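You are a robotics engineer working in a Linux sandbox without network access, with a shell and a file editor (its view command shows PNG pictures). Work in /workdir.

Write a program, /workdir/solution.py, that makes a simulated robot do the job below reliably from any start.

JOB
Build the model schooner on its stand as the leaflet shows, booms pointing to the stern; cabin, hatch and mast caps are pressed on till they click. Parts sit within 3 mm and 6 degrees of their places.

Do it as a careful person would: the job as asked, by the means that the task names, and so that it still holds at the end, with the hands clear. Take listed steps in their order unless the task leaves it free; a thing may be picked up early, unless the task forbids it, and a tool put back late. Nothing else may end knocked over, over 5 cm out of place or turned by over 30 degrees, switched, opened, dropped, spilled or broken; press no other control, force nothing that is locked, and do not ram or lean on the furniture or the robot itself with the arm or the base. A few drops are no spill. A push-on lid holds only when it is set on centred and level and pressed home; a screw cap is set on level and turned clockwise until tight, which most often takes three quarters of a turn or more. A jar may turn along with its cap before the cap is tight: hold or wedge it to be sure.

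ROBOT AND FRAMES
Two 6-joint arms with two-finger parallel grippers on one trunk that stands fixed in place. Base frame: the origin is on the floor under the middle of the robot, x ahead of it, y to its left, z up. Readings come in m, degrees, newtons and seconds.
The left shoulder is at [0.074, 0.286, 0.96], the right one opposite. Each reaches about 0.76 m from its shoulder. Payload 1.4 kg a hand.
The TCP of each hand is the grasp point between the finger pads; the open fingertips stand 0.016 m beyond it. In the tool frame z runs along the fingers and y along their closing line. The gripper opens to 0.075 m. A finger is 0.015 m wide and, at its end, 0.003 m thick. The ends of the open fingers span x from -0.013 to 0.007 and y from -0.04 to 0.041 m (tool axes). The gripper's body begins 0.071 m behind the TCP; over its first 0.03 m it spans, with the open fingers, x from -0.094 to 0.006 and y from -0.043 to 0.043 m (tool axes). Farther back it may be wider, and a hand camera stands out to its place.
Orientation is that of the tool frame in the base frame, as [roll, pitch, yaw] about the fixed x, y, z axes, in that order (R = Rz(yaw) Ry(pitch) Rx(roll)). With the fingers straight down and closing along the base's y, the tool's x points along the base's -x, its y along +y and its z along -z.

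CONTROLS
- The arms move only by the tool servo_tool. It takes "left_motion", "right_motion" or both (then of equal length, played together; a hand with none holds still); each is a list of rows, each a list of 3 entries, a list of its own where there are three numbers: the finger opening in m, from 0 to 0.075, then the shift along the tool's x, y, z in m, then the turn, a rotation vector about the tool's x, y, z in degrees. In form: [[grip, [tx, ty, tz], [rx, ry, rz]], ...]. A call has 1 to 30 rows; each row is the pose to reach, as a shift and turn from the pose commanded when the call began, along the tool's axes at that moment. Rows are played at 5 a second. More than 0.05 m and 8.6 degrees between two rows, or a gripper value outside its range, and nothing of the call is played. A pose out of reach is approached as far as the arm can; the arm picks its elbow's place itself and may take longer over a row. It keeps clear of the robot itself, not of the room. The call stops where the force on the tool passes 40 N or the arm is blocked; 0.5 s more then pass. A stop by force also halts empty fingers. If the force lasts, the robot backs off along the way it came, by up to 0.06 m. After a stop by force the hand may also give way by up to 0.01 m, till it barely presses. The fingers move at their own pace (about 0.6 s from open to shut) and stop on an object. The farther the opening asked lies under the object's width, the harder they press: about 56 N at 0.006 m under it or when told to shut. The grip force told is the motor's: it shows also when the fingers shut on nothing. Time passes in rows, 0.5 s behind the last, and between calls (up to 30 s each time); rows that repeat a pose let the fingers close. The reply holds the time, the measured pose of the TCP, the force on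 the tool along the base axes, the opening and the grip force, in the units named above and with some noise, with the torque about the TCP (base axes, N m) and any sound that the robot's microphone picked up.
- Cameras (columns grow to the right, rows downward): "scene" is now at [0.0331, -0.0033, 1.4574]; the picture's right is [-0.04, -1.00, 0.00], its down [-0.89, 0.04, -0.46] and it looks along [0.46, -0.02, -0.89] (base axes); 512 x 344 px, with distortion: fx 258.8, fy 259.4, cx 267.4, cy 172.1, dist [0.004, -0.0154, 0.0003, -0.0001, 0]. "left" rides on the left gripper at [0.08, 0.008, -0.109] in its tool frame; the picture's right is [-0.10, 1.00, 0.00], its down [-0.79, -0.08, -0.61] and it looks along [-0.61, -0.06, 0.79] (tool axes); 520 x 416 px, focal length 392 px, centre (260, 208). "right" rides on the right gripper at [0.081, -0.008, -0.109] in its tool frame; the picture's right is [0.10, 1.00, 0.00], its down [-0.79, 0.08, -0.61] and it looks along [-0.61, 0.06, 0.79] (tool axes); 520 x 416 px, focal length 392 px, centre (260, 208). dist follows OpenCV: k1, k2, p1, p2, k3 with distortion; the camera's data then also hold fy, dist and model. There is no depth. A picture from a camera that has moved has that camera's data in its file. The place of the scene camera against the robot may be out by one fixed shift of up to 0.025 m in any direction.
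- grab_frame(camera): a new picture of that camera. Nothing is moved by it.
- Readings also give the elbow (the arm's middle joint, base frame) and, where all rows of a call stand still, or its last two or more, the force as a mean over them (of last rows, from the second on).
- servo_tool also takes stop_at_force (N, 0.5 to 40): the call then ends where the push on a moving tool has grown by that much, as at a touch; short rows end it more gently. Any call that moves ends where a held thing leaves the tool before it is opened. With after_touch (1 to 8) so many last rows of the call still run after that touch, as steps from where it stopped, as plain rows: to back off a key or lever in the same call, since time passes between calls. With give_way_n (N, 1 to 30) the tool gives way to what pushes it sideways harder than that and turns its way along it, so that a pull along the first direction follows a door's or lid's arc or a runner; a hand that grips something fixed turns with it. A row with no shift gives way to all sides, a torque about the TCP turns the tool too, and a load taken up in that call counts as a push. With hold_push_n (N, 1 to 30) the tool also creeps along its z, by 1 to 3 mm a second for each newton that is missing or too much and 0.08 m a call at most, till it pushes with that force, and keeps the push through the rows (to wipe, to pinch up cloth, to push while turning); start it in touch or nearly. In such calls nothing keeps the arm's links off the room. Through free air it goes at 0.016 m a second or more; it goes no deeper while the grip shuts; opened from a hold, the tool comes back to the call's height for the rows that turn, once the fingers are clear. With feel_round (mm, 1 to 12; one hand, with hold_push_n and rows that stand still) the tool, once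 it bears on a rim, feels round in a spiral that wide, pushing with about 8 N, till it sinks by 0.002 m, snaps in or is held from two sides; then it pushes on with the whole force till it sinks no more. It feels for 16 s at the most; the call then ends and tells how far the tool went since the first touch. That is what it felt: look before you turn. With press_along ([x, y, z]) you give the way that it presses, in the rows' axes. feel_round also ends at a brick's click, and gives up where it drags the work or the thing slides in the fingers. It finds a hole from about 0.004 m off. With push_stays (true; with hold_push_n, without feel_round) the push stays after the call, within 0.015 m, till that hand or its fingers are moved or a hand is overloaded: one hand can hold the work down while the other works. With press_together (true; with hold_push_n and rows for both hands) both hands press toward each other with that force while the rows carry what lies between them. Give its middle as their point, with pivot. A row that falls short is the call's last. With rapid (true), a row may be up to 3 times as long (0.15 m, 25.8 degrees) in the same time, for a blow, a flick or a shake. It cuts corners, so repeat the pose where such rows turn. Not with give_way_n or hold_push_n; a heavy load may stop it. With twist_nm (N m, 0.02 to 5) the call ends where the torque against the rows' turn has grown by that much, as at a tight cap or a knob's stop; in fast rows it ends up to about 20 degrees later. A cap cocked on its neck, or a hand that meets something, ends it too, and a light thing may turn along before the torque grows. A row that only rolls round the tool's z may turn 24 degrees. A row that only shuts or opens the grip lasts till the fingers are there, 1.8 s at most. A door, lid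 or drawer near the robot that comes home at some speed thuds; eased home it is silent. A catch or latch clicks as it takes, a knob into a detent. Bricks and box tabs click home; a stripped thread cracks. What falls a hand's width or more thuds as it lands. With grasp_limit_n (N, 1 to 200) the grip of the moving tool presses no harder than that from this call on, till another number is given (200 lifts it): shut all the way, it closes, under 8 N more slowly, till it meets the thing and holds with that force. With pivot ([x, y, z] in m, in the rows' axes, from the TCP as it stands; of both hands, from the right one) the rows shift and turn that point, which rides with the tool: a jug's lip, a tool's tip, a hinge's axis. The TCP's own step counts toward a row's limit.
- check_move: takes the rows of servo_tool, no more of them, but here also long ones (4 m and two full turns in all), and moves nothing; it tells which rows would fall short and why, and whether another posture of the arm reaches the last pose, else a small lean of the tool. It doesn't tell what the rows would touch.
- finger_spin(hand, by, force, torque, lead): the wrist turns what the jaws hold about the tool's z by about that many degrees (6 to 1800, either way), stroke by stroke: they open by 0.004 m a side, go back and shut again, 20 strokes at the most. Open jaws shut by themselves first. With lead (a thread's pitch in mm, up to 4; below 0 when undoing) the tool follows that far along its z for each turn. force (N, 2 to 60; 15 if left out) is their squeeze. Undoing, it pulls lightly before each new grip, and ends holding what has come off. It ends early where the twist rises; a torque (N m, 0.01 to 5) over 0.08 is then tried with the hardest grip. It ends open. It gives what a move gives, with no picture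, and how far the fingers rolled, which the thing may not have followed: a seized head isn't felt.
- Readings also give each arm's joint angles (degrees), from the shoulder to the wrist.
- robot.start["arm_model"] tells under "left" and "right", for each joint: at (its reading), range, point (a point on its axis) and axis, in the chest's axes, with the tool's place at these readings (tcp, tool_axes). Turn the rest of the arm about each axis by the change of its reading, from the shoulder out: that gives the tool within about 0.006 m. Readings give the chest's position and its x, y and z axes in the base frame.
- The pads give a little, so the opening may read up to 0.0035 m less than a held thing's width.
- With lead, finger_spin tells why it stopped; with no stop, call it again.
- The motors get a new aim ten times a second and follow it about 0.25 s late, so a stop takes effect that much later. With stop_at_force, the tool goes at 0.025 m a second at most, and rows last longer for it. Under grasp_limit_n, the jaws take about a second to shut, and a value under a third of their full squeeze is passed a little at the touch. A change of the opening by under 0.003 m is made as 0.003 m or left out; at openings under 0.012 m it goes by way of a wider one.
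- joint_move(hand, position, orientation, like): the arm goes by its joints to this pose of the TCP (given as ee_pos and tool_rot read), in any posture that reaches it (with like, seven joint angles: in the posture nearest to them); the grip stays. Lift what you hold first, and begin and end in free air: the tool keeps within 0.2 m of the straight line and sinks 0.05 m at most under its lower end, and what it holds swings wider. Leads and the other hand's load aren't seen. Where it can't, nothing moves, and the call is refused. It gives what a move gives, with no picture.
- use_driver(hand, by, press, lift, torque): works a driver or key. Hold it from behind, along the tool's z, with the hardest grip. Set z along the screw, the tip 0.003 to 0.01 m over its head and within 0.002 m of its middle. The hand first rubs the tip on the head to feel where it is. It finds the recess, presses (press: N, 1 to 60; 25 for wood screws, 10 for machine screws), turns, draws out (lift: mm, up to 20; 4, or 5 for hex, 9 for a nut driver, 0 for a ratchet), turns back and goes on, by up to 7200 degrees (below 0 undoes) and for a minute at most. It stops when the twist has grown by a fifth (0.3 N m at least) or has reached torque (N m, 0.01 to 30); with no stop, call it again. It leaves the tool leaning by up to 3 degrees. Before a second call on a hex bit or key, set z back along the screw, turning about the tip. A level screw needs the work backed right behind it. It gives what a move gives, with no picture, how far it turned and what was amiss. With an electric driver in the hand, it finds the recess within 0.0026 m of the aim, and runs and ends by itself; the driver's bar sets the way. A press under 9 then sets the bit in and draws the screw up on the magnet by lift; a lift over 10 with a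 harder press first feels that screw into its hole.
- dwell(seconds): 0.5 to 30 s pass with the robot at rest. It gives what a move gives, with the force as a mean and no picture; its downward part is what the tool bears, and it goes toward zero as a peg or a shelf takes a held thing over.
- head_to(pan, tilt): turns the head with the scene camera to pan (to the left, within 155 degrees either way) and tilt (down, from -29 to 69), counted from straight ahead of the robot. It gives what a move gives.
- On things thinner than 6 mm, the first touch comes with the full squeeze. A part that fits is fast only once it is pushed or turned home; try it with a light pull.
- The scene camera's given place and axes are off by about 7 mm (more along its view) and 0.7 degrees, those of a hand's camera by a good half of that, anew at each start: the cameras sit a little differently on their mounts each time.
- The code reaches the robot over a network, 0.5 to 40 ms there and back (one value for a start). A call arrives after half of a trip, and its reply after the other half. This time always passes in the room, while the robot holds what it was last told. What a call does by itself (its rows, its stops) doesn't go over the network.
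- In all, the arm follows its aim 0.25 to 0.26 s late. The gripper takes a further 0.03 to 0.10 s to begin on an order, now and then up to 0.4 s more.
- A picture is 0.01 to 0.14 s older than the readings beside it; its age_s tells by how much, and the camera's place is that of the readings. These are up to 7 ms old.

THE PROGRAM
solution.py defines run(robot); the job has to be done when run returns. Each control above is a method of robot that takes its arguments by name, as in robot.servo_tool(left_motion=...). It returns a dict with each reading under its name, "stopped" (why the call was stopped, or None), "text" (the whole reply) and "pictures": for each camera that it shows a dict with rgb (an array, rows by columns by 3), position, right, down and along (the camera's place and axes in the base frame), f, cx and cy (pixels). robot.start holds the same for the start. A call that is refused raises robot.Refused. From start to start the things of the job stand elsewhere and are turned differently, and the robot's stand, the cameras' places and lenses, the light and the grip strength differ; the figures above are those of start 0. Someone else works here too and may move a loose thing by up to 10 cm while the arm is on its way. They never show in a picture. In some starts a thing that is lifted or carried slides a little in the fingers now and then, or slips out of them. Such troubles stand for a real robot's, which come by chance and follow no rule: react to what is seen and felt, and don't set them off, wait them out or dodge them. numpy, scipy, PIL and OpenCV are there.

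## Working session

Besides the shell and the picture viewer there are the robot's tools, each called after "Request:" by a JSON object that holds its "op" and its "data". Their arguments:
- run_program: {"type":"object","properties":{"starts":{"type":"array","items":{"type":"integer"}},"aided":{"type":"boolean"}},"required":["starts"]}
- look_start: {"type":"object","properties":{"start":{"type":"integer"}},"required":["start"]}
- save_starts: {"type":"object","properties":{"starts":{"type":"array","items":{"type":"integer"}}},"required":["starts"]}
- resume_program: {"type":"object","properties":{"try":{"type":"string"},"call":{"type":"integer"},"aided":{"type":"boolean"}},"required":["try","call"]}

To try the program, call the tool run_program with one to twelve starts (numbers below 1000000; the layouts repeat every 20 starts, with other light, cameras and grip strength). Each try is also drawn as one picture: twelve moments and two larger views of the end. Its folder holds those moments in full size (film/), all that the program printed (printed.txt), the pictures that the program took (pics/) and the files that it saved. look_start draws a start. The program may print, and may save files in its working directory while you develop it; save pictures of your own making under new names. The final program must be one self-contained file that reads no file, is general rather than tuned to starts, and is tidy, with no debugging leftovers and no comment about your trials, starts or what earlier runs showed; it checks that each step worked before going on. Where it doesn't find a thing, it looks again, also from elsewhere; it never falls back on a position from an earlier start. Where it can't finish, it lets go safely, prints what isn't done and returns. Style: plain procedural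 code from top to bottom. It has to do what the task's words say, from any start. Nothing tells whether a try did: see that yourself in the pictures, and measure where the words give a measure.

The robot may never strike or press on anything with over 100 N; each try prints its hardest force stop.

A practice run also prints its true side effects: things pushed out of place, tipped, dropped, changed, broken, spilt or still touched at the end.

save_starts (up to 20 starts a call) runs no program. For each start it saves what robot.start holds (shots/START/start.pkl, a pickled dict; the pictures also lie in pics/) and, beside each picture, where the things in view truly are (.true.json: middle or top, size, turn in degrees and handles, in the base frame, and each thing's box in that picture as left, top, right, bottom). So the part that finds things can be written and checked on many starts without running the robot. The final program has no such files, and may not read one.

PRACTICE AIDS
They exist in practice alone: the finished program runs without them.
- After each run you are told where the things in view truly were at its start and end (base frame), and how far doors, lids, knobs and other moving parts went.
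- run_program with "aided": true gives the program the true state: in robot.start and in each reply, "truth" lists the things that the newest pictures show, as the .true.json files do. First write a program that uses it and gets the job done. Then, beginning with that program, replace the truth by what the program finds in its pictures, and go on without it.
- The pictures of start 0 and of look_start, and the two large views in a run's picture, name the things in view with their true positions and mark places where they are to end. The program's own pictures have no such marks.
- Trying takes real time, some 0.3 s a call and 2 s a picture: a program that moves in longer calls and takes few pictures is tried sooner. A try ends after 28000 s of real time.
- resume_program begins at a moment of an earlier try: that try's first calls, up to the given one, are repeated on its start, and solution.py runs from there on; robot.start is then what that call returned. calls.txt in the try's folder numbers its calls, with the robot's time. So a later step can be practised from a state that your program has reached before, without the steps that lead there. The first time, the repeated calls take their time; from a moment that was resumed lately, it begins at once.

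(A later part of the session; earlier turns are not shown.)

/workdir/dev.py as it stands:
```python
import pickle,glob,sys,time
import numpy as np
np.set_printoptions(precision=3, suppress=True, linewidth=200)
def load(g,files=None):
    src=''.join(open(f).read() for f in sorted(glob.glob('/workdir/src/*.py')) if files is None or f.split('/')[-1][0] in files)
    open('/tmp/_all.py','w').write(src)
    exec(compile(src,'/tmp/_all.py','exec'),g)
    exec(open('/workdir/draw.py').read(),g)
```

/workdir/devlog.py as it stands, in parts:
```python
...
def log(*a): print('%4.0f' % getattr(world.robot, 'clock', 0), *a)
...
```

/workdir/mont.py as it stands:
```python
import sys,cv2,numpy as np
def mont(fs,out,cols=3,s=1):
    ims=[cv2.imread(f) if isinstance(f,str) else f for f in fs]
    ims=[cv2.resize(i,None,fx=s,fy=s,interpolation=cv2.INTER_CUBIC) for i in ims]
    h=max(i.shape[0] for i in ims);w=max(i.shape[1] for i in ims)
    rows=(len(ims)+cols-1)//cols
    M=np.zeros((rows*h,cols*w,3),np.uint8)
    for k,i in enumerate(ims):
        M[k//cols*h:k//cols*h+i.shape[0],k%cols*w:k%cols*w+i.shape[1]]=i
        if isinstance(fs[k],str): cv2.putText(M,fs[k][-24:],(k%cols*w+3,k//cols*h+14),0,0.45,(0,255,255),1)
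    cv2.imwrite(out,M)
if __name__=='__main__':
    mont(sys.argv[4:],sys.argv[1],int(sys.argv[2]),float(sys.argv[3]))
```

```bash
cd /workdir; cat src/j_main.py; cat devlog.py
```

```text
# ---------------------------------------------------------------- keeping track of things

TRIES = 10
SMALL = ("large gaff", "cabin", "hatch", "bowsprit", "cap", "cask", "helm", "mast", "jib", "small gaff")


def slab(xs, ys, top, pose=np.eye(4)):
    """A block that stands on the table, given in metres."""
    return block(np.divide(xs, MM), np.divide(ys, MM), (700, top / MM), 60), pose


def rope_off(things, margin=0.1):
    """Keeps the hands out of where these things may have got to."""
    corners = np.vstack([carry(pose, shape.corners) for shape, pose in placed(things)])
    (x, y, _), (far_x, far_y, _) = corners.min(0) - margin, corners.max(0) + margin
    world.fixtures["unseen"] = slab((x, far_x), (y, far_y), TRAY_TOP + (0.11 if named("stand") == [] or "stand" in [thing.name for thing in things] else 0.015))


def note_walls():
    """The leaflet leans on the wall behind the table; at each side, another wall or table may begin just beyond the things."""
    sideways = np.concatenate([carry(pose_of(thing), thing.shape.corners)[:, 1] for thing in world.things] + [(-0.5, 0.45)])
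    world.fixtures["left"] = slab((0, 0.9), sideways.max() + (0.02, 0.1), 1.4)
    world.fixtures["right"] = slab((0, 0.9), sideways.min() - (0.2, 0.12), 0.9)
    world.fixtures["back"] = slab((0.68, 0.9), (-0.7, 0.7), 1.3)
    for leaflet in named("leaflet"):
        world.fixtures["back"] = slab((0.15, 0.25), (-0.9, 0.9), 1.4, shifted(pose_of(leaflet), -Z * pose_of(leaflet)[2, 3]))


def table_cells():
    """The cells of the map where a part may lie."""
    places = MAP.places.reshape(-1, 3) + Z * 0.01
    free = (places[:, 0] > 0.17) & (places[:, 1] > -0.66)
    for shape, pose in (world.fixtures["left"], world.fixtures["back"]) if named("leaflet") else ():
        free &= clearance(shape, carry(inverse(pose), places)) > -0.05 * (shape is world.fixtures["left"][0])
    free = free.reshape(MAP.size[::-1])
    return free & ~cells_near(named("leaflet"), 0) if named("leaflet") else free


def look_from_the_head():
    """Finds the big things in a picture of the whole table."""
    world.robot.head_to(pan=0, tilt=62)
    view = scene_picture()
    for name in filter(is_missing, BIG):
        for fit in candidates([view], name, MAP.places[..., 0] > 0.17)[:1]:
            log("  scene", name, round(fit.score, 2))  #D
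            if fit.score > 0.75:
                pose = resting(name, turn(Z * heading(fit.pose[:3, 0])), carry(fit.pose, SHAPES[name].centre) * (1, 1, 0) + Z * TABLE)
                thing = add_thing(name, pose, spread((40, 40, 0.1), (0.05, 0.05, 5)))
                learn(thing, view.camera, *evidence(fit, pose, spread(1.5, 1)))
                aim_view(view)
    view.fits = {}; say("scene", None, view)  #D


def stock_tray():
    """The kit comes with the masts, the jib and the small gaff in their places on the tray; later views check that."""
    for name in ("mast", "jib", "small gaff"):
        for place in tray_stations(name):
            if is_missing(name):
                add_thing(name, place.local, spread((0.6, 0.6, 0.2), (0.7, 0.7, 0.1 if name == "mast" else 3)), place.parent, place)


def confirm(thing):
    """Looks for a thing where it was last seen, from up to three sides. Returns whether it is there."""
    earlier, laden = [], any(other.parent is thing for other in world.things)
    slip = (thing, spread((40, 40, 0.1), (0.1, 0.1, 12)), frame(middle_of(thing))) if laden and thing.name == "stand" else shove_of(thing)
    for _ in range(2 + laden):
        arm = go_to_see([thing], middle_of(thing), 0.2 + (1.3 + laden) * min(thing.shape.radius, 0.12), earlier)
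        if arm:
            view = look(arm, slip)
            say("confirm", thing, view)  #D
            earlier.append(view.pose[:3, 3])
            if shows(view, thing) and view.fits[thing].score > 0.55:
                thing.confirmed = True
                return True
    return False


def search(names, wanted, most):
    """Surveys the wanted cells of the map with the hands' cameras and finds the missing things of these names."""
    if any(map(is_missing, names)):
        find(names, survey(wanted & table_cells(), most), wanted & table_cells())


def search_everywhere(names):
    world.fixtures["unseen"] = slab((0.15, 0.9), (-0.7, 0.7), TRAY_TOP + (0.11 if is_missing("stand") or is_missing("large gaff") else 0.015))
    search(names, MAP.places[..., 0] < 0.8, 7)
    del world.fixtures["unseen"]


def look_round():
    """Calibrates the cameras and finds the kit, with the hands high till all tall things are known."""
    note_walls()
    world.fixtures["unseen"] = slab((0.15, 0.9), (-0.7, 0.7), TRAY_TOP + 0.13)
    for arm in world.arms.values():
        park(arm)
        calibrate_mount(arm)
    look_from_the_head()
    stock_tray()
    note_walls()
    views = []
    for arm in world.arms.values():
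        plain = [thing for thing in world.things if thing.name in BIG[:4]]
        for thing in sorted(plain, key=lambda thing: norm(middle_of(thing) - arm.parent.local[:3, 3]))[:3]:
            if go_to_see([thing], middle_of(thing), 0.38, arms=[arm]):
                views.append(look(arm))
                say("lock", thing, views[-1])  #D
        park(arm)
    kit = [thing for thing in world.things if thing.name != "leaflet"]
    wanted = table_cells() & (cells_near(kit, 0.15) if len(kit) > 8 else True)
    views += survey(wanted, 6)
    for thing in list(world.things):
        if thing.name != "leaflet" and thing in world.things and not any(shows(view, thing) for view in views) and not confirm(thing):
            forget(thing)
    lacked_tray, world.lost = is_missing("tray"), []
    find(BIG, views, wanted)
    if lacked_tray:
        stock_tray()
    note_walls()
    for tray in named("tray"):
        find(["large gaff"], views, cells_near([tray], 0))
    find(["large gaff"], views, wanted)
    if not is_missing("large gaff"):
        world.fixtures["unseen"] = slab((0.15, 0.9), (-0.7, 0.7), TRAY_TOP + 0.015)
    find(SMALL[1:], views, wanted)
    search_everywhere(BIG + SMALL)
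    note_walls()
    report_things(); dump_world('world.pkl')  #D


def take_stock():
    """Frees a held part, and looks again for all that isn't where it was."""
    world.fixtures.pop("unseen", None)
    for load in filter(None, map(load_of, world.arms.values())):
        check_hold(load)
        if load.socket:
            lift(load)
    doubted = [thing for thing in world.things if thing.misses >= 2 and thing.parent not in world.arms.values()
               and (is_loose(thing) or thing.name == "stand")]
    for arm in world.arms.values() if doubted or world.lost else ():
        park(arm)
    for thing in doubted:
        rope_off([thing])
        if thing.misses >= 2 and not confirm(thing):
            if world.fitted and thing.name == "stand":
                raise Trouble("the stand isn't where it was")
            forget(thing)
    while world.lost:
        lost = world.lost.pop()
        rope_off([lost])
        search([lost.name], cells_near([lost], 0.13), 2)
        search_everywhere([lost.name])
        report_things()  #D
    world.fixtures.pop("unseen", None)


def need(name):
    """The loose things of this name; they are looked for if none is known."""
    for _ in range(2):
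        things = [thing for thing in named(name) if thing not in world.fitted.values()]
        if things:
            return things
        search_everywhere([name])
    raise Trouble("the %s can't be found" % name)


# ---------------------------------------------------------------- making room

def neighbours_of(thing, distance):
    """The loose things within that distance, the nearest first."""
    gaps = {other: apart(*placed([other, thing]), distance) for other in world.things if other is not thing and is_loose(other)}
    return sorted((other for other in gaps if gaps[other] < distance), key=gaps.get)


def lies_on(other, thing):
    """Whether lifting the thing would lift the other one too."""
    return not other.socket and not thing.socket and middle_of(other)[2] > middle_of(thing)[2] - 0.02 and apart(
        (thing.shape, shifted(pose_of(thing), Z * 0.006)), *placed([other]), 0.01) < min(0, apart(*placed([thing, other]), 0.01) - MM)


def drag_free(thing):
    """Drags a thing to where it has more room and is more easily reached."""
    pose, options = shifted(pose_of(thing), Z * 0.003), []
    around = boxed([(placed(other for other in world.things if other is not thing), 0)])
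    on_table = carry(pose, thing.shape.corners)[:, 2].min() < TABLE + 0.008
    for angle, length in itertools.product(np.arange(16) * np.pi / 8, (0.03, 0.06, 0.09)[:3 if on_table else 1]):
        shift = turn(Z * angle) @ X * length
        rooms = [gap([(thing.shape, shifted(pose, shift * share))], around, 0.04, floor=0) for share in np.linspace(0, 1, 5)]
        place = middle_of(thing) + shift
        if min(rooms[1:]) > min(rooms[0], 0.005) - 0.5 * MM and (world.table @ (*place[:2], 1)).max() < -0.01:
            far = min(norm((place - arm.parent.local[:3, 3])[:2]) for arm in world.arms.values())
            options.append((abs(far - 0.33) + max(0, 0.28 - place[0]) - 1.5 * rooms[-1] + world.random.uniform(0, 0.01), len(options), shift))
    for _, _, shift in sorted(options)[:6]:
        plan = plan_drag(thing, shift)
        if plan:
            return drag(thing, shift, plan)
    raise NoRoute("the %s can't be dragged" % thing.name)


def set_aside(thing):
    """Puts a held thing down anywhere; if the fingers are in the way, from a little above."""
    for height in (0, 0.005, 0.012):
        places = [station(shifted(each.local, Z * height), cost=each.cost, final=True) for each in free_stations(thing, 60)]
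        plan = plan_route(thing, [station(pose_of(thing))] + places, 1)
        if plan:
            thing.out = plan.out
            return put_down(thing, plan.to)
    raise Trouble("there is no place to put the %s down" % thing.name)


def put_away(thing, patience=1):
    if thing.parent in world.arms.values():
        return set_aside(thing)
    move(thing, free_stations(thing, 30, True) or free_stations(thing, 100, True), patience)


def move(thing, stations, patience=2):
    """Transfers a thing; what lies on it goes first, and room is made if there is no way."""
    for load in filter(None, map(load_of, world.arms.values())):
        if load is not thing:
            set_aside(load)
    for other in neighbours_of(thing, 0.004) if patience else ():
        if lies_on(other, thing):
            log("  burden", other.name)  #D
            put_away(other, patience - 1)
    try:
        return transfer(thing, stations)
    except NoRoute:
        if thing.parent in world.arms.values():
            set_aside(thing)
        elif patience:
            make_room(thing)
        raise


def make_room(thing):
    """Drags a far thing nearer; else takes a neighbour away, or drags the thing from it."""
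    far = min(norm((middle_of(thing) - arm.parent.local[:3, 3])[:2]) for arm in world.arms.values()) > 0.5
    others = [other for other in neighbours_of(thing, 0.07) if not lies_on(thing, other)]
    for other in [thing] * far + others[:4] + [thing]:
        try:
            if other is not thing:
                return put_away(other, 0)
            if not thing.socket and "gaff" not in thing.name:
                return drag_free(thing)
        except NoRoute:
            continue


# ---------------------------------------------------------------- the job

def choose_site():
    """Where to build: athwart the robot, well within the reach of both arms, with little to clear away."""
    stand, tray, options = need("stand")[0], need("tray")[0], []
    world.table = ConvexHull(np.vstack([carry(pose_of(thing), thing.shape.corners)[:, :2] for thing in world.things])).equations
    now = *pose_of(stand)[:2, 3], heading(pose_of(stand)[:3, 0]) / DEG
    for x, y, yaw in [now, *world.random.uniform((0.36, -0.1, -115), (0.5, 0.18, -70), (300, 3))]:
        site = frame((x, y, TABLE), turn(Z * yaw * DEG))
        cost = ((x - 0.42) / 0.05) ** 2 + (y / 0.08) ** 2 + ((yaw + 95) / 25) ** 2 + 1.5 * bool(options)
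        cost += sum(100 if thing is tray or thing.socket else 3 if thing.name in PLANKS else 1.5
                    for thing in world.things if thing is not stand and in_the_yard(thing.name, pose_of(thing), site))
        options.append((cost, len(options), site))
    world.site = min(options)[2]
    log("site", world.site[:2, 3] * 1000, round(heading(world.site[:, 0]) / DEG), round(min(options)[0], 1))  #D


def clear_the_yard(but=None):
    for thing in list(world.things):
        if is_loose(thing) and thing is not but and not thing.socket and in_the_yard(thing.name, pose_of(thing), world.site, 0.7):
            put_away(thing, 2)


def place_the_stand():
    stand, place = need("stand")[0], station(world.site, final=True)
    if stand.parent or np.any(np.greater(error_of(stand, place), (0.02, 10 * DEG))):
        clear_the_yard()
        move(stand, [place])
    world.site = pose_of(stand)


def is_within(thing, place, share=1.0):
    return np.all(np.less(error_of(thing, place), (2.3 * MM * share, 3.6 * DEG * share)))


def is_seated(thing, place, eyes):
    """Looks from two sides whether a part sits as it should."""
    earlier = []
    loosen(thing, spread((0.3, 0.3, 1), (0.5, 0.5, 2)))
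    for eye in [*eyes, None, None]:
        if len(earlier) < 2:
            eye = eye or go_to_see([thing], middle_of(thing), 0.2 + thing.shape.radius, earlier)
        if len(earlier) < 2 and eye:
            view = look(eye, *map(shove_of, named("stand")), (thing, spread((2, 2, 6), (4, 4, 10))))
            say("check", thing, view, place.parent)  #D
            earlier += [view.pose[:3, 3]] * shows(view, thing)
    thing.misses = 0 if earlier else 2
    report_seat(thing, place)  #D
    return earlier and is_within(thing, place)


def note_fitted(seat, thing, place):
    """The part is where its seat puts it, but for what play it has there."""
    free = thing.name in ("cabin", "hatch", "small gaff", "large gaff") + ROUND
    yaw = heading((inverse(pose_of(place)) @ pose_of(thing))[:3, 0]) * free
    doubt = spread((0.2, 0.2, 0.15), (0.4, 0.4, 0.1) if thing.name == "mast" else (0.15, 0.15, 0.2 if thing.name in PLANKS else 1))
    reset(thing, place.parent, place.local @ frame(axes=turn(Z * yaw)), doubt)
    world.fitted[seat] = thing


def fit_part(seat):
    """Brings a part to its seat, or goes on with one that is partly there, and checks it."""
    if not world.fitted and not any(thing.socket for thing in named("keel")):
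        place_the_stand()
    stations = seat_stations(seat)
    place, world.site = stations[0], pose_of(named("stand")[0])
    thing = min(need(SEATS[seat][0]), key=lambda thing: (thing.parent not in world.arms.values(), beside(thing, place)))
    if not is_in_line(thing, place):
        clear_the_yard(thing)
        eyes = move(thing, stations)
    elif thing.name in CLICKING and not thing.clicked and error_of(thing, place)[1] < 3.6 * DEG:
        eyes = press_on(thing)
    else:
        eyes = [] if is_within(thing, place) else adjust(thing, place)
    if not is_seated(thing, place, eyes):
        raise Trouble("the %s doesn't sit as it should" % seat)
    if thing.name in CLICKING and not thing.clicked:
        raise Trouble("the %s hasn't clicked" % seat)
    note_fitted(seat, thing, place)
    log("FITTED", seat)  #D


def check_the_ship():
    """Looks the ship over from both sides; what has come out of place counts as not fitted again."""
    parts = {seat: part for seat, part in world.fitted.items() if part.name not in (*PLANKS, "mast")}
    for part in parts.values():
        loosen(part, spread((0.2, 0.2, 0.7), (0.3, 0.3, 5 if "gaff" in part.name else 1)))
    middle, views = middle_of(world.fitted["deck"]) + Z * 0.05, []
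    for arm in world.arms.values():
        if go_to_see([parts["large gaff"], parts["jib"]], middle, 0.34, [view.pose[:3, 3] for view in views], arms=[arm]):
            views.append(look(arm, *map(shove_of, named("stand"))))
            say("ship", world.fitted["deck"], views[-1])  #D
    for seat, part in parts.items():
        place = seat_stations(seat)[0]
        if not (any(shows(view, part) for view in views) and is_within(part, place) or is_seated(part, place, [])):
            del world.fitted[seat]


def persist(step, *arguments):
    """Does a step; after trouble it takes stock and tries again."""
    for _ in range(TRIES):
        try:
            take_stock()
            return step(*arguments)
        except Trouble as trouble:
            print("Trouble:", trouble)
            log("TROUBLE")  #D
    raise Trouble("a step has failed again and again")


def empty_hands():
    for arm in world.arms.values():
        if load_of(arm):
            set_aside(load_of(arm))
    for arm in world.arms.values():
        park(arm)


def run(robot):
    begin(robot)
    try:
        persist(look_round)
        persist(choose_site)
        for _ in range(3):
            for seat in SEATS:
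                if seat not in world.fitted:
                    persist(fit_part, seat)
            persist(check_the_ship)
            if len(world.fitted) == len(SEATS):
                break
    except Trouble as trouble:
        print("Giving up:", trouble)
    try:
        persist(empty_hands)
    except Trouble:
        print("The hands couldn't be cleared.")
    missing = [seat for seat in SEATS if seat not in world.fitted]
    print("Not done: " + ", ".join(missing) if missing else "The schooner is built.")


import pickle as _pickle, time as _time, traceback as _tb
TRUE = {'model stand':'stand','model cask':'cask','model bowsprit':'bowsprit','model cabin':'cabin','cargo hatch':'hatch','model mast':'mast','large gaff sail':'large gaff','small gaff sail':'small gaff','jib sail':'jib','model helm':'helm','black keel':'keel','red hull plank':'red plank','white hull plank':'white plank','yellow hull plank':'yellow plank','blue hull plank':'blue plank','model deck':'deck','mast cap':'cap'}
def log(*a): print('%4.0f' % getattr(world.robot, 'clock', 0), *a)
def _truth(thing, pool=None):
    c = middle_of(thing)
    return min((t for t in (world.robot.truth if pool is None else pool) if TRUE.get(t['name']) == thing.name), key=lambda t: norm(np.array(t['centre']) - c), default=None)
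def _err(thing, pool=None):
    t = _truth(thing, pool)
    return [] if t is None else ['err', ((np.array(t['centre']) - middle_of(thing)) * 1000).round().astype(int)]
def _shot(what, thing, view, n=None, extra=()):
    world.robot.shots.append(dict(n=n or world.robot.pics, what=what, thing=thing.name if thing else '', rgb=view.rgb, pose=view.pose if extra else pose_of(view.camera), focal=view.focal, centre=view.centre,
        things=[(t.name, pose_of(t), t is thing) for t in world.things] + list(extra), arms={h: (a.parent.local, a.q, a.width) for h, a in world.arms.items()}, hand=getattr(view.camera.parent, 'name', 'scene')))
def say(what, thing, view, *more):
    out = []
    for t in dict.fromkeys(t for t in (thing, *more) if t):
        f = view.fits.get(t)
        out.append(t.name[:6] + (' %s%.2f/%.2f/%.0f s%.0f' % ('' if f.good else 'BAD ', f.support, f.score, f.count, f.surprise) if f else ' unseen'))
    bad = [t.name[:6] for t, f in view.fits.items() if not f.good and t is not thing]
    log('  #%d' % view.number, what, *out, 'n%d' % len(view.fits), *(['bad', *bad] if bad else []), *(_err(thing) if thing else []))
    _shot(what, thing, view, view.number)
def say_fits(name, pose, fits, views):
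    log('  inspect', name, pose[:3, 3] * 1000, *['#%d' % v.number for v in views], *['%s %.2f/%.2f/%.0f' % (f.name, f.support, f.score, f.merit) for f in fits[:1] + [f for f in fits if norm(step_between(f.pose, fits[0].pose)[3:]) > .5 or f.name != fits[0].name][:1]])
    for v in views: _shot('inspect ' + name, None, v, v.number, [(f.name, f.pose, True) for f in fits[:1]] or [(name, pose, True)])
def report_things():
    pool = list(world.robot.seen.values())
    out = [(t.name[:6], *_err(t, pool)[1:]) for t in world.things if t.name not in ('tray', 'leaflet') and t not in world.fitted.values()]
    log('THINGS missing', [n for n in SHAPES if is_missing(n)], 'off', *[o for o in out if len(o) < 2 or norm(o[1]) > 3.5])
def dump_world(name):
    _pickle.dump(dict(things=[(t.name, pose_of(t), t.socket and (t.socket.local, t.socket.depth)) for t in world.things], fixtures={k: (s.corners, p) for k, (s, p) in world.fixtures.items()},
        arms={h: (a.parent.local, a.errors, a.camera.local) for h, a in world.arms.items()}, truth=list(getattr(world.robot, 'seen', {}).values())), open(name, 'wb'))
def report_seat(thing, place):
    t = _truth(thing)
    e = min((step_between(pose_of(place) @ s, pose_of(thing)) for s in spins_of(thing.name)), key=lambda s: norm(s[3:]))
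    log('  seat', thing.name, e * (1000, 1000, 1000, 57, 57, 57), *(['true', (np.array(t['centre']) - carry(pose_of(place), thing.shape.centre)) * 1000, 'yaw', round(wrap(t['yaw'] * DEG - heading(pose_of(place)[:3, 0])) / DEG), 'tilt', t['tilt']] if t else []))
_make_view = make_view
def make_view(picture):
    v = _make_view(picture); v.number = getattr(world.robot, 'pics', 0) if hasattr(world, 'robot') else 0
    return v
class _Log:
    def __init__(self, robot):
        self._robot, self.start, self.Refused, self.log = robot, robot.start, robot.Refused, []
        self.clock = 0; self.pics = 0; self.truth = []; self.shots = []; self.seen = {}; self.t0 = _time.time()
        self.log.append(dict(call='start', reply=robot.start))
    def __getattr__(self, name):
        def call(**kw):
            if LIMIT and self.clock > LIMIT: raise KeyboardInterrupt
            reply = getattr(self._robot, name)(**kw)
            self.clock = reply.get('clock', self.clock)
            if name == 'grab_frame':
                self.pics += 1; self.truth = reply.get('truth') or []
                for t in self.truth: self.seen[t['name'], tuple(np.round(np.array(t['centre'][:2]) / .03)) if TRUE.get(t['name']) in ROUND else 0] = t
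            small = {k: v for k, v in reply.items() if k != 'pictures'}
            self.log.append(dict(call=name, kw=kw, reply=small, pic=self.pics, command={h: a.command.copy() for h, a in getattr(world, 'arms', {}).items()}))
            return reply
        return call
_persist = persist
def persist(step, *a):
    global TRIES
    easy = a and a[0] not in PLANKS and 'mast' not in a[0]
    TRIES = 5 if easy else 10
    try: return _persist(step, *a)
    except Trouble:
        if not easy: raise
        log('SKIPPED', *a)
_run = run
def run(robot):
    np.set_printoptions(precision=1, suppress=True, linewidth=200)
    lg = _Log(robot)
    try: _run(lg)
    except KeyboardInterrupt: print('LIMIT')
    except Exception: print('CRASH', _tb.format_exc()[-1500:])
    for s in lg.shots: s['rgb'] = cv2.imencode('.jpg', s['rgb'], [1, 97])[1]
    _pickle.dump(lg.log, open('log.pkl', 'wb')); _pickle.dump(lg.shots, open('shots.pkl', 'wb'))
    print('END clock', lg.clock, 'pics', lg.pics, 'calls', len(lg.log), 'real', round(_time.time() - lg.t0), 'cpu', round(_time.process_time()), 'fitted', len(world.fitted))
    print('.' * 2000)
```

```bash
cd /workdir; ls runs/015_*/ | grep -c world.pkl; grep -h "heard" runs/015_*/printed.txt | cut -c6- | sort | uniq -c; awk '/FITTED deck/{f=1} f' runs/015_start159/printed.txt | head -75 | cut -c1-150
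```

```text
12
     15   heard snap
1035 FITTED deck
1035 cabin right legs 1 value 4.1 width 33.5 tilt 22 to [442.7  62.7 837.2]
1046   slipped cabin 0.78 0.87 [ 0.4  0.  -0.  -0.   0.1 -0.2]
1046   #172 hover cabin 0.54/0.87/96 s1 n15
1048   #173 hover cabin 0.50/0.83/95 s1 n13 bad keel
1051   grip miss [0.7 0.7 0.9]
1054   grip miss [ 2.1 -0.8  0.6]
1056   grip miss [ 0.1 -0.1  0.2]
1057   width 33.1 of 33.5 moved [2.4 0.3 0.3]
1059   #174 lifted cabin 0.74/1.04/80 s0 n12 bad red pl
1064   #175 over cabin 0.71/1.04/80 s0 deck 0.57/0.77/49 s2 n2
1070   slipped cabin 0.67 0.78 [ 0.8  0.   0.1 -0.5 -0.8  0.6]
1070   #176 left cabin 0.52/0.78/120 s1 deck 0.59/0.78/54 s2 n9
1070   seen [-0.9 -0.8 13.3]
1073   run in 1.8 4.4
1075   run in 1.1 4.9
1075   slipped cabin 1.0 1.07 [-0.1 -0.3 -0.   0.8  0.3  0.2]
1075   #177 left cabin 0.51/0.76/119 s1 deck 0.59/0.80/54 s0 n9
1075   #178 right cabin 0.75/1.07/80 s1 deck 0.62/0.79/47 s1 n2
1075   seen [-0.1  1.1  4.9]
1078   run in 0.4 7.0
1078   slipped cabin 0.71 0.77 [ 0.6  0.  -0.2 -0.2 -0.7  0.9]
1078   #179 left cabin 0.51/0.77/118 s1 deck 0.60/0.79/54 s0 n9
1078   #180 right cabin 0.69/1.01/81 s10 deck 0.61/0.76/49 s0 n2
1078   seen [-0.3 -0.1  7.6]
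1082   peck 0 0 [ 0.1 -0.7 -2.4]
1084   peck 0 2.5 [-0.7 -0.1 -8.9]
1084   #181 left cabin 0.36/0.62/67 s1 deck 0.55/0.76/54 s0 n8
1084   #182 right cabin 0.70/1.02/81 s2 deck 0.49/0.74/52 s3 n2
1084   seen [-1.1 -0.5 -8.3]
1086   down 0 [-0.4 -0.4  2.4]
1088   down 1 [-0.5 -0.2  1.3]
1089   down 2 [-1.1  0.1  0.5]
1090   press 7 [-0.4  0.5  0.2] [0.5, 1.4, 10.5]
1091   press 11 [-1.1  0.1 -1.1] [0.1, -0.1, 10.5]
1093   press 15 [-2.1 -0.  -3. ] [0.8, 1.7, 15.0]
1094   heard snap
1094   press 19 [-2.8 -1.5 -4.9] [1.1, 2.1, 17.2]
1095   press 23 [-3.9 -1.6 -6.6] [0.0, -0.1, 19.2]
1097   press 27 [-5.4 -2.2 -9.4] [-1.5, -0.8, 23.0]
1098   press 31 [ -6.3  -2.7 -14.1] [1.0, 3.1, 27.2]
1104   slipped cabin 0.76 0.83 [ 2.3  3.6  0.9 -0.4 -0.1  1.1]
1104   #183 check cabin 0.55/0.83/96 s6 deck 0.58/0.77/54 s0 n8
1104   #184 check cabin 0.67/1.01/96 s25 deck 0.52/0.73/62 s6 n3
1104   seat cabin [ 0.2 -0.6  1.  -0.8  0.3 -0.2]
Trouble: the cabin hasn't clicked
1104 TROUBLE
1115   #185 touch cabin 0.67/1.00/143 s3 n7 bad white 
1123   touched [ 0.1 -0.9  2.2]
1125   press 7 [-0.4 -0.1 -0.8] [0.7, 0.3, 9.2]
1126   press 11 [-1.1  0.2 -1.5] [1.2, -0.7, 8.4]
1127   press 15 [-1.   0.4 -2.2] [0.8, 0.3, 13.1]
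1129   press 19 [-1.1  0.8 -2.7] [2.0, -0.5, 18.0]
1130   press 23 [-1.6  0.5 -3.3] [0.1, -0.1, 21.2]
1131   press 27 [-3.   1.2 -5.2] [-1.0, 0.1, 23.4]
1133   press 31 [-4.   2.2 -8.8] [0.0, 0.3, 26.9]
1136   slipped cabin 0.99 1.06 [-0.3  0.6 -0.9  0.4  0.2  0.1]
1136   #186 check cabin 0.72/1.06/142 s0 deck 0.68/0.98/99 s3 n7 bad white 
1143   slipped cabin 0.91 1.03 [ 0.2 -0.3 -0.6  0.6  0.9  0.2]
1143   #187 check cabin 0.69/1.03/137 s1 deck 0.66/0.92/116 s8 n9
1143   seat cabin [ 0.  -0.5  0.6  0.8 -0.5 -0.6]
Trouble: the cabin hasn't clicked
1143 TROUBLE
1149   #188 touch cabin 0.62/0.95/117 s5 n8
1157   touched [-0.8 -0.4  1.9]
1159   press 7 [-0.1  0.8 -1. ] [-3.7, 1.8, 6.7]
1160   press 11 [-0.6  0.5 -1.7] [3.8, -1.6, 11.9]
1161   press 15 [-0.4  1.2 -2.3] [1.9, -1.0, 13.0]
1163   press 19 [-0.7  1.2 -2.8] [-0.4, 0.3, 19.0]
1164   press 23 [-1.   1.6 -3.5] [1.0, -0.1, 22.2]
1165   press 27 [-1.6  1.9 -4.6] [-1.2, 1.3, 23.7]
1167   press 31 [-3.5  2.9 -9.1] [-0.8, 2.2, 26.3]
1170   #189 check cabin 0.71/1.04/117 s2 deck 0.68/0.99/173 s3 n8
1175   slipped cabin 0.83 0.91 [-1.6  1.8 -1.1  0.7 -0.5 -1.4]
1175   #190 check cabin 0.60/0.91/129 s1 deck 0.76/1.05/99 s2 n7
```

```bash
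cd /workdir; for f in runs/015_*/printed.txt; do grep -B1 -A1 "heard" $f | grep -v heard | grep -v '^--' | cut -c1-60 | paste - - ; done; python - <<'E'
import pickle
L=pickle.load(open('runs/015_start159/log.pkl','rb'))
for e in L:
    if e['reply'].get('heard'): print(e['reply']['text'][-500:]); break
E
for f in runs/015_*/printed.txt; do echo $f $(grep -E "FITTED|SKIPPED|THINGS" $f | awk '{printf "%s:%s ", $1, ($2=="THINGS"?"T":($2=="SKIPPED"?"-":"") substr($3,1,5))}'); done
```

```text
 926   press 11 [ 0.  -1.  -0.6] [-2.2, -0.9, 11.6]	 927   press 15 [-1.5 -2.4 -2.8] [-1.1, -0.4, 15.3]
1139   press 11 [-1.  -1.2 -1.7] [2.1, 0.2, 11.2]	1141   press 15 [-0.9 -1.2 -3.2] [2.0, 2.3, 15.8]
1139   press 7 [-0.4 -0.5 -0.5] [-1.5, 1.0, 7.7]	1140   press 11 [-0.3  0.1 -1.8] [-2.0, -0.8, 9.8]
1334   seen [-0.2 -1.4 -7.8]	1338   down 0 [-1.9  1.  -2. ]
1172   press 11 [-0.5 -0.1 -1. ] [-1.5, 0.5, 11.7]	1173   press 15 [-1.1 -0.1 -2.6] [1.9, -1.5, 13.0]
1252   down 1 [-0.3  0.6  1.3]	1254   down 2 [-0.8 -0.1  0.5]
1470   press 7 [ 0.2  1.2 -0.5] [-1.5, 0.5, 10.4]	1472   press 11 [-0.9  1.7 -1.4] [-1.0, 0.4, 10.3]
1525   press 7 [ 0.2  0.3 -1. ] [0.4, 1.8, 10.4]	1526   press 11 [-1.  -1.4 -4.1] [-0.7, -0.3, 9.6]
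1733   press 11 [-0.  -1.2 -1.6] [3.1, 2.9, 11.1]	1734   press 15 [-1.  -0.8 -3.5] [1.9, 0.9, 14.8]
 854   press 7 [ 0.3 -1.  -0.6] [-2.0, -2.3, 7.2]	 855   press 11 [-0.5 -1.3 -2.2] [2.4, 2.2, 11.1]
1159   press 11 [-0.9  0.2 -0.6] [-0.1, 0.7, 12.3]	1160   press 15 [-3.2 -0.6 -2.9] [0.0, -0.2, 17.8]
 880   press 7 [-0.4  0.3 -0.7] [-0.3, 0.4, 8.4]	 882   press 11 [-0.7  1.9 -2.4] [2.7, -1.1, 10.2]
1179   press 11 [-1.7 -0.2 -3.4] [0.7, 0.9, 10.1]	1181   press 15 [-3.5  0.1 -5.3] [1.3, 1.8, 13.5]
1093   press 15 [-2.1 -0.  -3. ] [0.8, 1.7, 15.0]	1094   press 19 [-2.8 -1.5 -4.9] [1.1, 2.1, 17.2]
1291   press 11 [-0.9 -0.2 -1.7] [2.3, 1.0, 10.4]	1292   press 15 [-1.4 -0.2 -3.9] [-0.1, 0.5, 15.5]
_pos: [0.4427, 0.0742, 0.8645]
right_tool_rot: [-176.9, 26.9, -95.3]
right_force: [1.1, 2.1, 17.2]
right_wrist_torque: [-0.15, 0.33, 0.01]
right_width: 0.0331
right_grasp_force: 58.9
right_joint angles: [42.5, 50.4, 0.0, 59.6, 47.4, 74.8, -38.4]
right_elbow: [0.2249, -0.1491, 1.128]
right joints allow a turn about the tool's z of: [160.0, -80.0]
chest position: [-0.0002, 0.0001, 0.9602]
chest axes: [[1.0, 0.0, 0.0002], [0.0, 1.0, 0.0], [-0.0002, 0.0, 1.0]]
head pan, tilt: [0.1, 61.9]
heard: snap
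runs/015_start140/printed.txt 306:T 424:keel 476:red 562:white 626:yello 790:blue 941:deck 1189:-cabin 1189:-hatch 1189:-helm 1189:-bowsp 1189:-port 1189:-starb
runs/015_start141/printed.txt 408:T 586:keel 728:red
runs/015_start142/printed.txt 303:T 473:keel 550:red 650:white 709:T 760:yello 806:blue 861:deck 1085:-cabin 1412:-hatch 1535:T 1666:T
runs/015_start143/printed.txt 278:T 416:keel 502:red 627:white 680:yello 729:T 985:blue 1081:deck 1284:-cabin 1496:-hatch
runs/015_start147/printed.txt 296:T 366:T 646:keel 747:red 857:white 909:yello 982:blue 1101:deck 1303:T 1367:-cabin 1613:T 1629:-hatch 1753:helm 1881:bowsp
runs/015_start148/printed.txt 322:T 604:keel 819:T 880:red 980:white 1033:yello 1092:blue 1202:deck 1401:-cabin 1484:-hatch
runs/015_start149/printed.txt 494:T 888:T 1033:keel 1360:red 1530:white
runs/015_start152/printed.txt 374:T 850:keel 1037:red 1227:white 1306:yello 1365:blue 1420:deck 1670:-cabin 1745:-hatch
runs/015_start154/printed.txt 312:T 458:keel 525:red 582:white 642:yello 697:blue 758:deck 1002:-cabin 1056:T 1186:-hatch
runs/015_start156/printed.txt 297:T 496:keel 553:red 647:white 712:yello 775:blue 827:deck 1032:-cabin 1354:-hatch 1457:T 1604:helm 1789:-bowsp 1840:T 1895:port
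runs/015_start157/printed.txt 277:T 412:keel 474:red
runs/015_start159/printed.txt 295:T 413:T 561:keel 660:T 726:red 863:white 928:yello 978:blue 1035:deck 1238:-cabin 1336:-hatch 1446:helm 1516:bowsp 1633:port 1694:starb 1762:main 1835:forem
```

```bash
cd /workdir; cat runs/015_*/printed.txt | grep Trouble | sort | uniq -c | sort -rn; for f in runs/015_*/printed.txt; do grep -m1 THINGS $f | cut -c1-220; done; cat shv.py | head -40
```

```text
     49 Trouble: there is no place to put the jib down
     29 Trouble: the cabin hasn't clicked
     24 Trouble: there is no way to move the white plank
     14 Trouble: the fingertips can't get at the hatch
     11 Trouble: the cabin doesn't sit as it should
      8 Trouble: the fingers missed the helm
      7 Trouble: the hatch hasn't clicked
      7 Trouble: the hatch doesn't sit as it should
      6 Trouble: there is no way to move the bowsprit
      6 Trouble: the keel doesn't sit as it should
      5 Trouble: the right arm didn't get where it was sent
      4 Trouble: there is no way to move the helm
      4 Trouble: the right arm was stopped: stopped in row 4 (right hand): the arm was blocked; the commanded pose is now the measured one
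      4 Trouble: the red plank doesn't sit as it should
      3 Trouble: the white plank doesn't sit as it should
      3 Trouble: the stand isn't where it was
      3 Trouble: the helm can't be found
      2 Trouble: there is no way to move the hatch
      2 Trouble: the white plank isn't where it was
      2 Trouble: the left arm didn't get where it was sent
      2 Trouble: the keel doesn't go in
      2 Trouble: the helm doesn't go in
      2 Trouble: the fingers missed the deck
      1 Trouble: there is no way to move the deck
      1 Trouble: there is no way to move the cask
      1 Trouble: the yellow plank doesn't go in
      1 Trouble: the red plank doesn't go in
      1 Trouble: the left arm was stopped: stopped in row 4 (left hand): the arm was blocked; the commanded pose is now the measured one
      1 Trouble: the jib doesn't go in
      1 Trouble: the helm doesn't sit as it should
      1 Trouble: the fingers missed the red plank
      1 Trouble: the fingers missed the hatch
      1 Trouble: the fingers missed the cask
      1 Trouble: the blue plank isn't where it was
      1 Trouble: the blue plank doesn't sit as it should
      1 Trouble: the blue plank doesn't go in
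      1 Trouble: out of the left arm's reach
      1 Trouble: no room for the fingers at the white plank
      1 Trouble: no room for the fingers at the red plank
 306 THINGS missing [] off ('stand', array([10, -4,  0])) ('red pl', array([11, -3,  0])) ('blue p', array([13, -3,  0])) ('yellow', array([12, -4,  0])) ('deck', array([12, -3,  0])) ('white ', array([13, -5,  0])) ('ma
 408 THINGS missing [] off ('stand', array([ 7, -3,  0])) ('red pl', array([ 7, -1,  0])) ('blue p', array([ 9, -3,  0])) ('yellow', array([ 9, -2,  0])) ('deck', array([ 8, -3,  0])) ('white ', array([ 8, -2,  0])) ('ma
 303 THINGS missing [] off ('stand', array([11,  1,  0])) ('red pl', array([11, -1,  0])) ('blue p', array([8, 1, 0])) ('yellow', array([9, 2, 0])) ('deck', array([ 8, -1,  0])) ('keel', array([11,  1,  0])) ('white ', a
 278 THINGS missing [] off ('cap',) ('cap',)
 296 THINGS missing [] off ('stand', array([  5, -10,   0])) ('red pl', array([ 2, -5,  0])) ('blue p', array([10, -6,  0])) ('yellow', array([10, -6,  0])) ('deck', array([ 9, -4,  0])) ('keel', array([ 2, -7,  0])) ('w
 322 THINGS missing [] off ('stand', array([-6,  4,  0])) ('red pl', array([-5,  3,  0])) ('blue p', array([-7,  3,  0])) ('yellow', array([-7,  3,  0])) ('keel', array([-6,  2,  0])) ('white ', array([-6,  5,  0])) ('ma
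 494 THINGS missing ['cask', 'helm'] off ('stand', array([  5, -11,   0])) ('blue p', array([22, -6,  0])) ('yellow', array([ 20, -10,   0])) ('deck', array([22, -2,  0])) ('keel', array([ 7, -3,  0])) ('white ', array([
 374 THINGS missing [] off ('stand', array([ 9, -7,  0])) ('red pl', array([10, -7,  0])) ('blue p', array([ 9, -8,  0])) ('yellow', array([ 9, -8,  0])) ('deck', array([ 8, -9,  0])) ('white ', array([10, -6,  0])) ('ma
 312 THINGS missing [] off ('stand', array([ 5, -4,  0])) ('red pl', array([ 6, -4,  0])) ('blue p', array([ 5, -5,  0])) ('yellow', array([ 4, -4,  0])) ('deck', array([ 4, -5,  0])) ('white ', array([ 5, -3,  0])) ('ma
 297 THINGS missing [] off ('stand', array([-1, -4,  0])) ('white ', array([ 3, -4,  0])) ('mast', array([-3, -4,  0])) ('mast', array([-3, -4,  0])) ('jib', array([-3, -4,  0])) ('small ', array([-3, -3,  1])) ('large '
 277 THINGS missing [] off ('stand', array([ 8, -5,  0])) ('red pl', array([ 6, -2,  0])) ('blue p', array([12, -3,  0])) ('yellow', array([13, -5,  0])) ('deck', array([12, -2,  0])) ('keel', array([7, 0, 0])) ('white '
 295 THINGS missing [] off ('stand', array([5, 4, 0])) ('red pl', array([5, 4, 0])) ('blue p', array([7, 4, 0])) ('yellow', array([7, 4, 0])) ('deck', array([7, 5, 0])) ('keel', array([5, 5, 0])) ('white ', array([8, 2, 
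"""shv.py RUN scale cols n[:half] ...  -> v/a.png (overlay of the believed state on logged pictures)"""
import dev;dev.load(globals());from dev import *
from mont import mont
def shot_view(s):
    v=make_view(dict(rgb=s['rgb'] if s['rgb'].ndim==3 else cv2.imdecode(s['rgb'],1),f=s['focal'],cx=s['centre'][0]+.5,cy=s['centre'][1]+.5,position=s['pose'][:3,3],right=s['pose'][:3,0],down=s['pose'][:3,1],along=s['pose'][:3,2]))
    v.own=[]
    for h,(base,q,w) in s['arms'].items():
        b=arm_bodies(Record(parent=Record(local=base),name=h,q=q,width=w));v.own+=b[:3] if h==s['hand'] else b
    return v
def draw(s,scale,half=None,bare=False):
    v=shot_view(s);T=[(SHAPES[n],p,m) for n,p,m in s['things']];main=[t for t in T if t[2]] or T[:1]
    crop=None
    if half: c=np.clip(project(v,carry(main[0][1],main[0][0].centre*(.3 if main[0][0].radius>.04 else 1))),half,v.size-half);crop=(c[0]-half,c[1]-half,c[0]+half,c[1]+half)
    im=overlay(v,[],scale,crop,flip=False);x0,y0=(int(crop[0]),int(crop[1])) if crop else (0,0)
    for t in ([] if bare else T):
        v.blockers=v.own+[u[:2] for u in T if u is not t]
        for p in (visible_edges(t[0],t[1],v).pixels-(x0,y0)+.5)*scale-.5: cv2.circle(im,(int(p[0]*8),int(p[1]*8)),7,(0,255,0) if t[2] else (255,0,255),-1,cv2.LINE_AA,3)
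    if s['hand']!='scene': im=np.ascontiguousarray(im[::-1,::-1])
    cv2.putText(im,'%d %s %s'%(s['n'],s['what'],s['thing']),(3,12),0,.42,(0,255,255),1);return im
if __name__=='__main__':
    ims=[];scale=float(sys.argv[1]);cols=int(sys.argv[2])
    for a in sys.argv[3:]:
        if '_start' in a: S={s['n']:s for s in pickle.load(open('runs/'+a+'/shots.pkl','rb'))};continue
        n,*h=a.rstrip('b').split(':');ims.append(draw(S[int(n)],scale,int(h[0]) if h else None,a.endswith('b')))
    mont(ims,'v/a.png',cols)
```

```bash
cd /workdir; for f in runs/015_*/printed.txt; do echo "== $f"; grep -A1 "^Trouble" $f | grep -v '^--' | paste - - | grep -v -E "clicked|jib down|get at the hatch|cabin doesn|hatch doesn" | sed 's/Trouble: //; s/TROUBLE//' | awk -F'\t' '{printf "%s%s| ", $2, substr($1,1,44)}' | cut -c1-700; echo; done
```

```text
== runs/015_start140/printed.txt
 738 the blue plank doesn't sit as it should|  822 there is no way to move the deck| 1189 the jib doesn't go in| 

== runs/015_start141/printed.txt
 541 the keel doesn't sit as it should|  636 the red plank doesn't sit as it should|  680 the red plank doesn't sit as it should|  755 there is no way to move the white plank|  782 there is no way to move the white plank|  810 there is no way to move the white plank|  839 there is no way to move the white plank|  868 there is no way to move the white plank|  896 there is no way to move the white plank|  924 there is no way to move the white plank|  953 there is no way to move the white plank|  983 there is no way to move the white plank| 1012 there is no way to move the white plank| 

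== runs/015_start142/printed.txt
 439 the keel doesn't sit as it should|  591 the stand isn't where it was| 1150 the right arm was stopped: stopped in row 4 | 1460 there is no way to move the helm| 1481 there is no way to move the helm| 1556 there is no way to move the helm| 1832 the helm can't be found| 

== runs/015_start143/printed.txt
 528 there is no way to move the white plank|  594 the white plank doesn't sit as it should|  694 the blue plank isn't where it was|  955 the blue plank doesn't go in| 1459 the right arm was stopped: stopped in row 4 | 1553 the fingers missed the helm| 1574 the fingers missed the helm| 1723 the stand isn't where it was| 1876 the helm doesn't sit as it should| 

== runs/015_start147/printed.txt
 313 the fingers missed the helm|  554 there is no way to move the cask|  654 the left arm didn't get where it was sent|  672 the fingers missed the red plank| 1010 the fingers missed the deck| 1037 the fingers missed the deck| 1406 there is no way to move the hatch| 1453 the right arm didn't get where it was sent| 1572 there is no way to move the hatch| 1622 the right arm didn't get where it was sent| 1629 the right arm didn't get where it was sent| 1636 the right arm didn't get where it was sent| 

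== runs/015_start148/printed.txt
 465 the keel doesn't sit as it should|  511 the keel doesn't sit as it should|  547 the keel doesn't sit as it should|  651 there is no way to move the bowsprit|  678 there is no way to move the helm|  905 the white plank isn't where it was|  922 the white plank isn't where it was| 1536 the right arm didn't get where it was sent| 1677 the helm can't be found| 1825 the helm can't be found| 

== runs/015_start149/printed.txt
 764 the keel doesn't go in| 1305 the red plank doesn't go in| 1373 no room for the fingers at the white plank| 1402 there is no way to move the white plank| 1752 the yellow plank doesn't go in| 

== runs/015_start152/printed.txt
 430 the fingers missed the helm|  688 the keel doesn't go in|  948 the red plank doesn't sit as it should|  982 the red plank doesn't sit as it should| 1052 out of the left arm's reach| 1071 there is no way to move the white plank| 1099 there is no way to move the white plank| 1191 the white plank doesn't sit as it should| 1813 the fingers missed the helm| 1848 the fingers missed the helm| 

== runs/015_start154/printed.txt
1024 the fingers missed the hatch| 1247 the fingers missed the helm| 1491 the helm doesn't go in| 1775 the helm doesn't go in| 

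== runs/015_start156/printed.txt
1189 the right arm was stopped: stopped in row 4 | 1267 the right arm was stopped: stopped in row 4 | 1277 the left arm didn't get where it was sent| 1414 the fingers missed the helm| 1637 there is no way to move the bowsprit| 1680 there is no way to move the bowsprit| 1719 there is no way to move the bowsprit| 1753 there is no way to move the bowsprit| 1789 there is no way to move the bowsprit| 

== runs/015_start157/printed.txt
 502 there is no way to move the white plank|  530 there is no way to move the white plank|  557 there is no way to move the white plank|  584 there is no way to move the white plank|  610 there is no way to move the white plank|  636 there is no way to move the white plank|  661 there is no way to move the white plank|  686 there is no way to move the white plank|  716 there is no way to move the white plank|  743 there is no way to move the white plank| 

== runs/015_start159/printed.txt
 375 the stand isn't where it was|  527 the keel doesn't sit as it should|  592 the fingers missed the cask|  671 no room for the fingers at the red plank|  824 the white plank doesn't sit as it should| 1336 the left arm was stopped: stopped in row 4 (| 
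```

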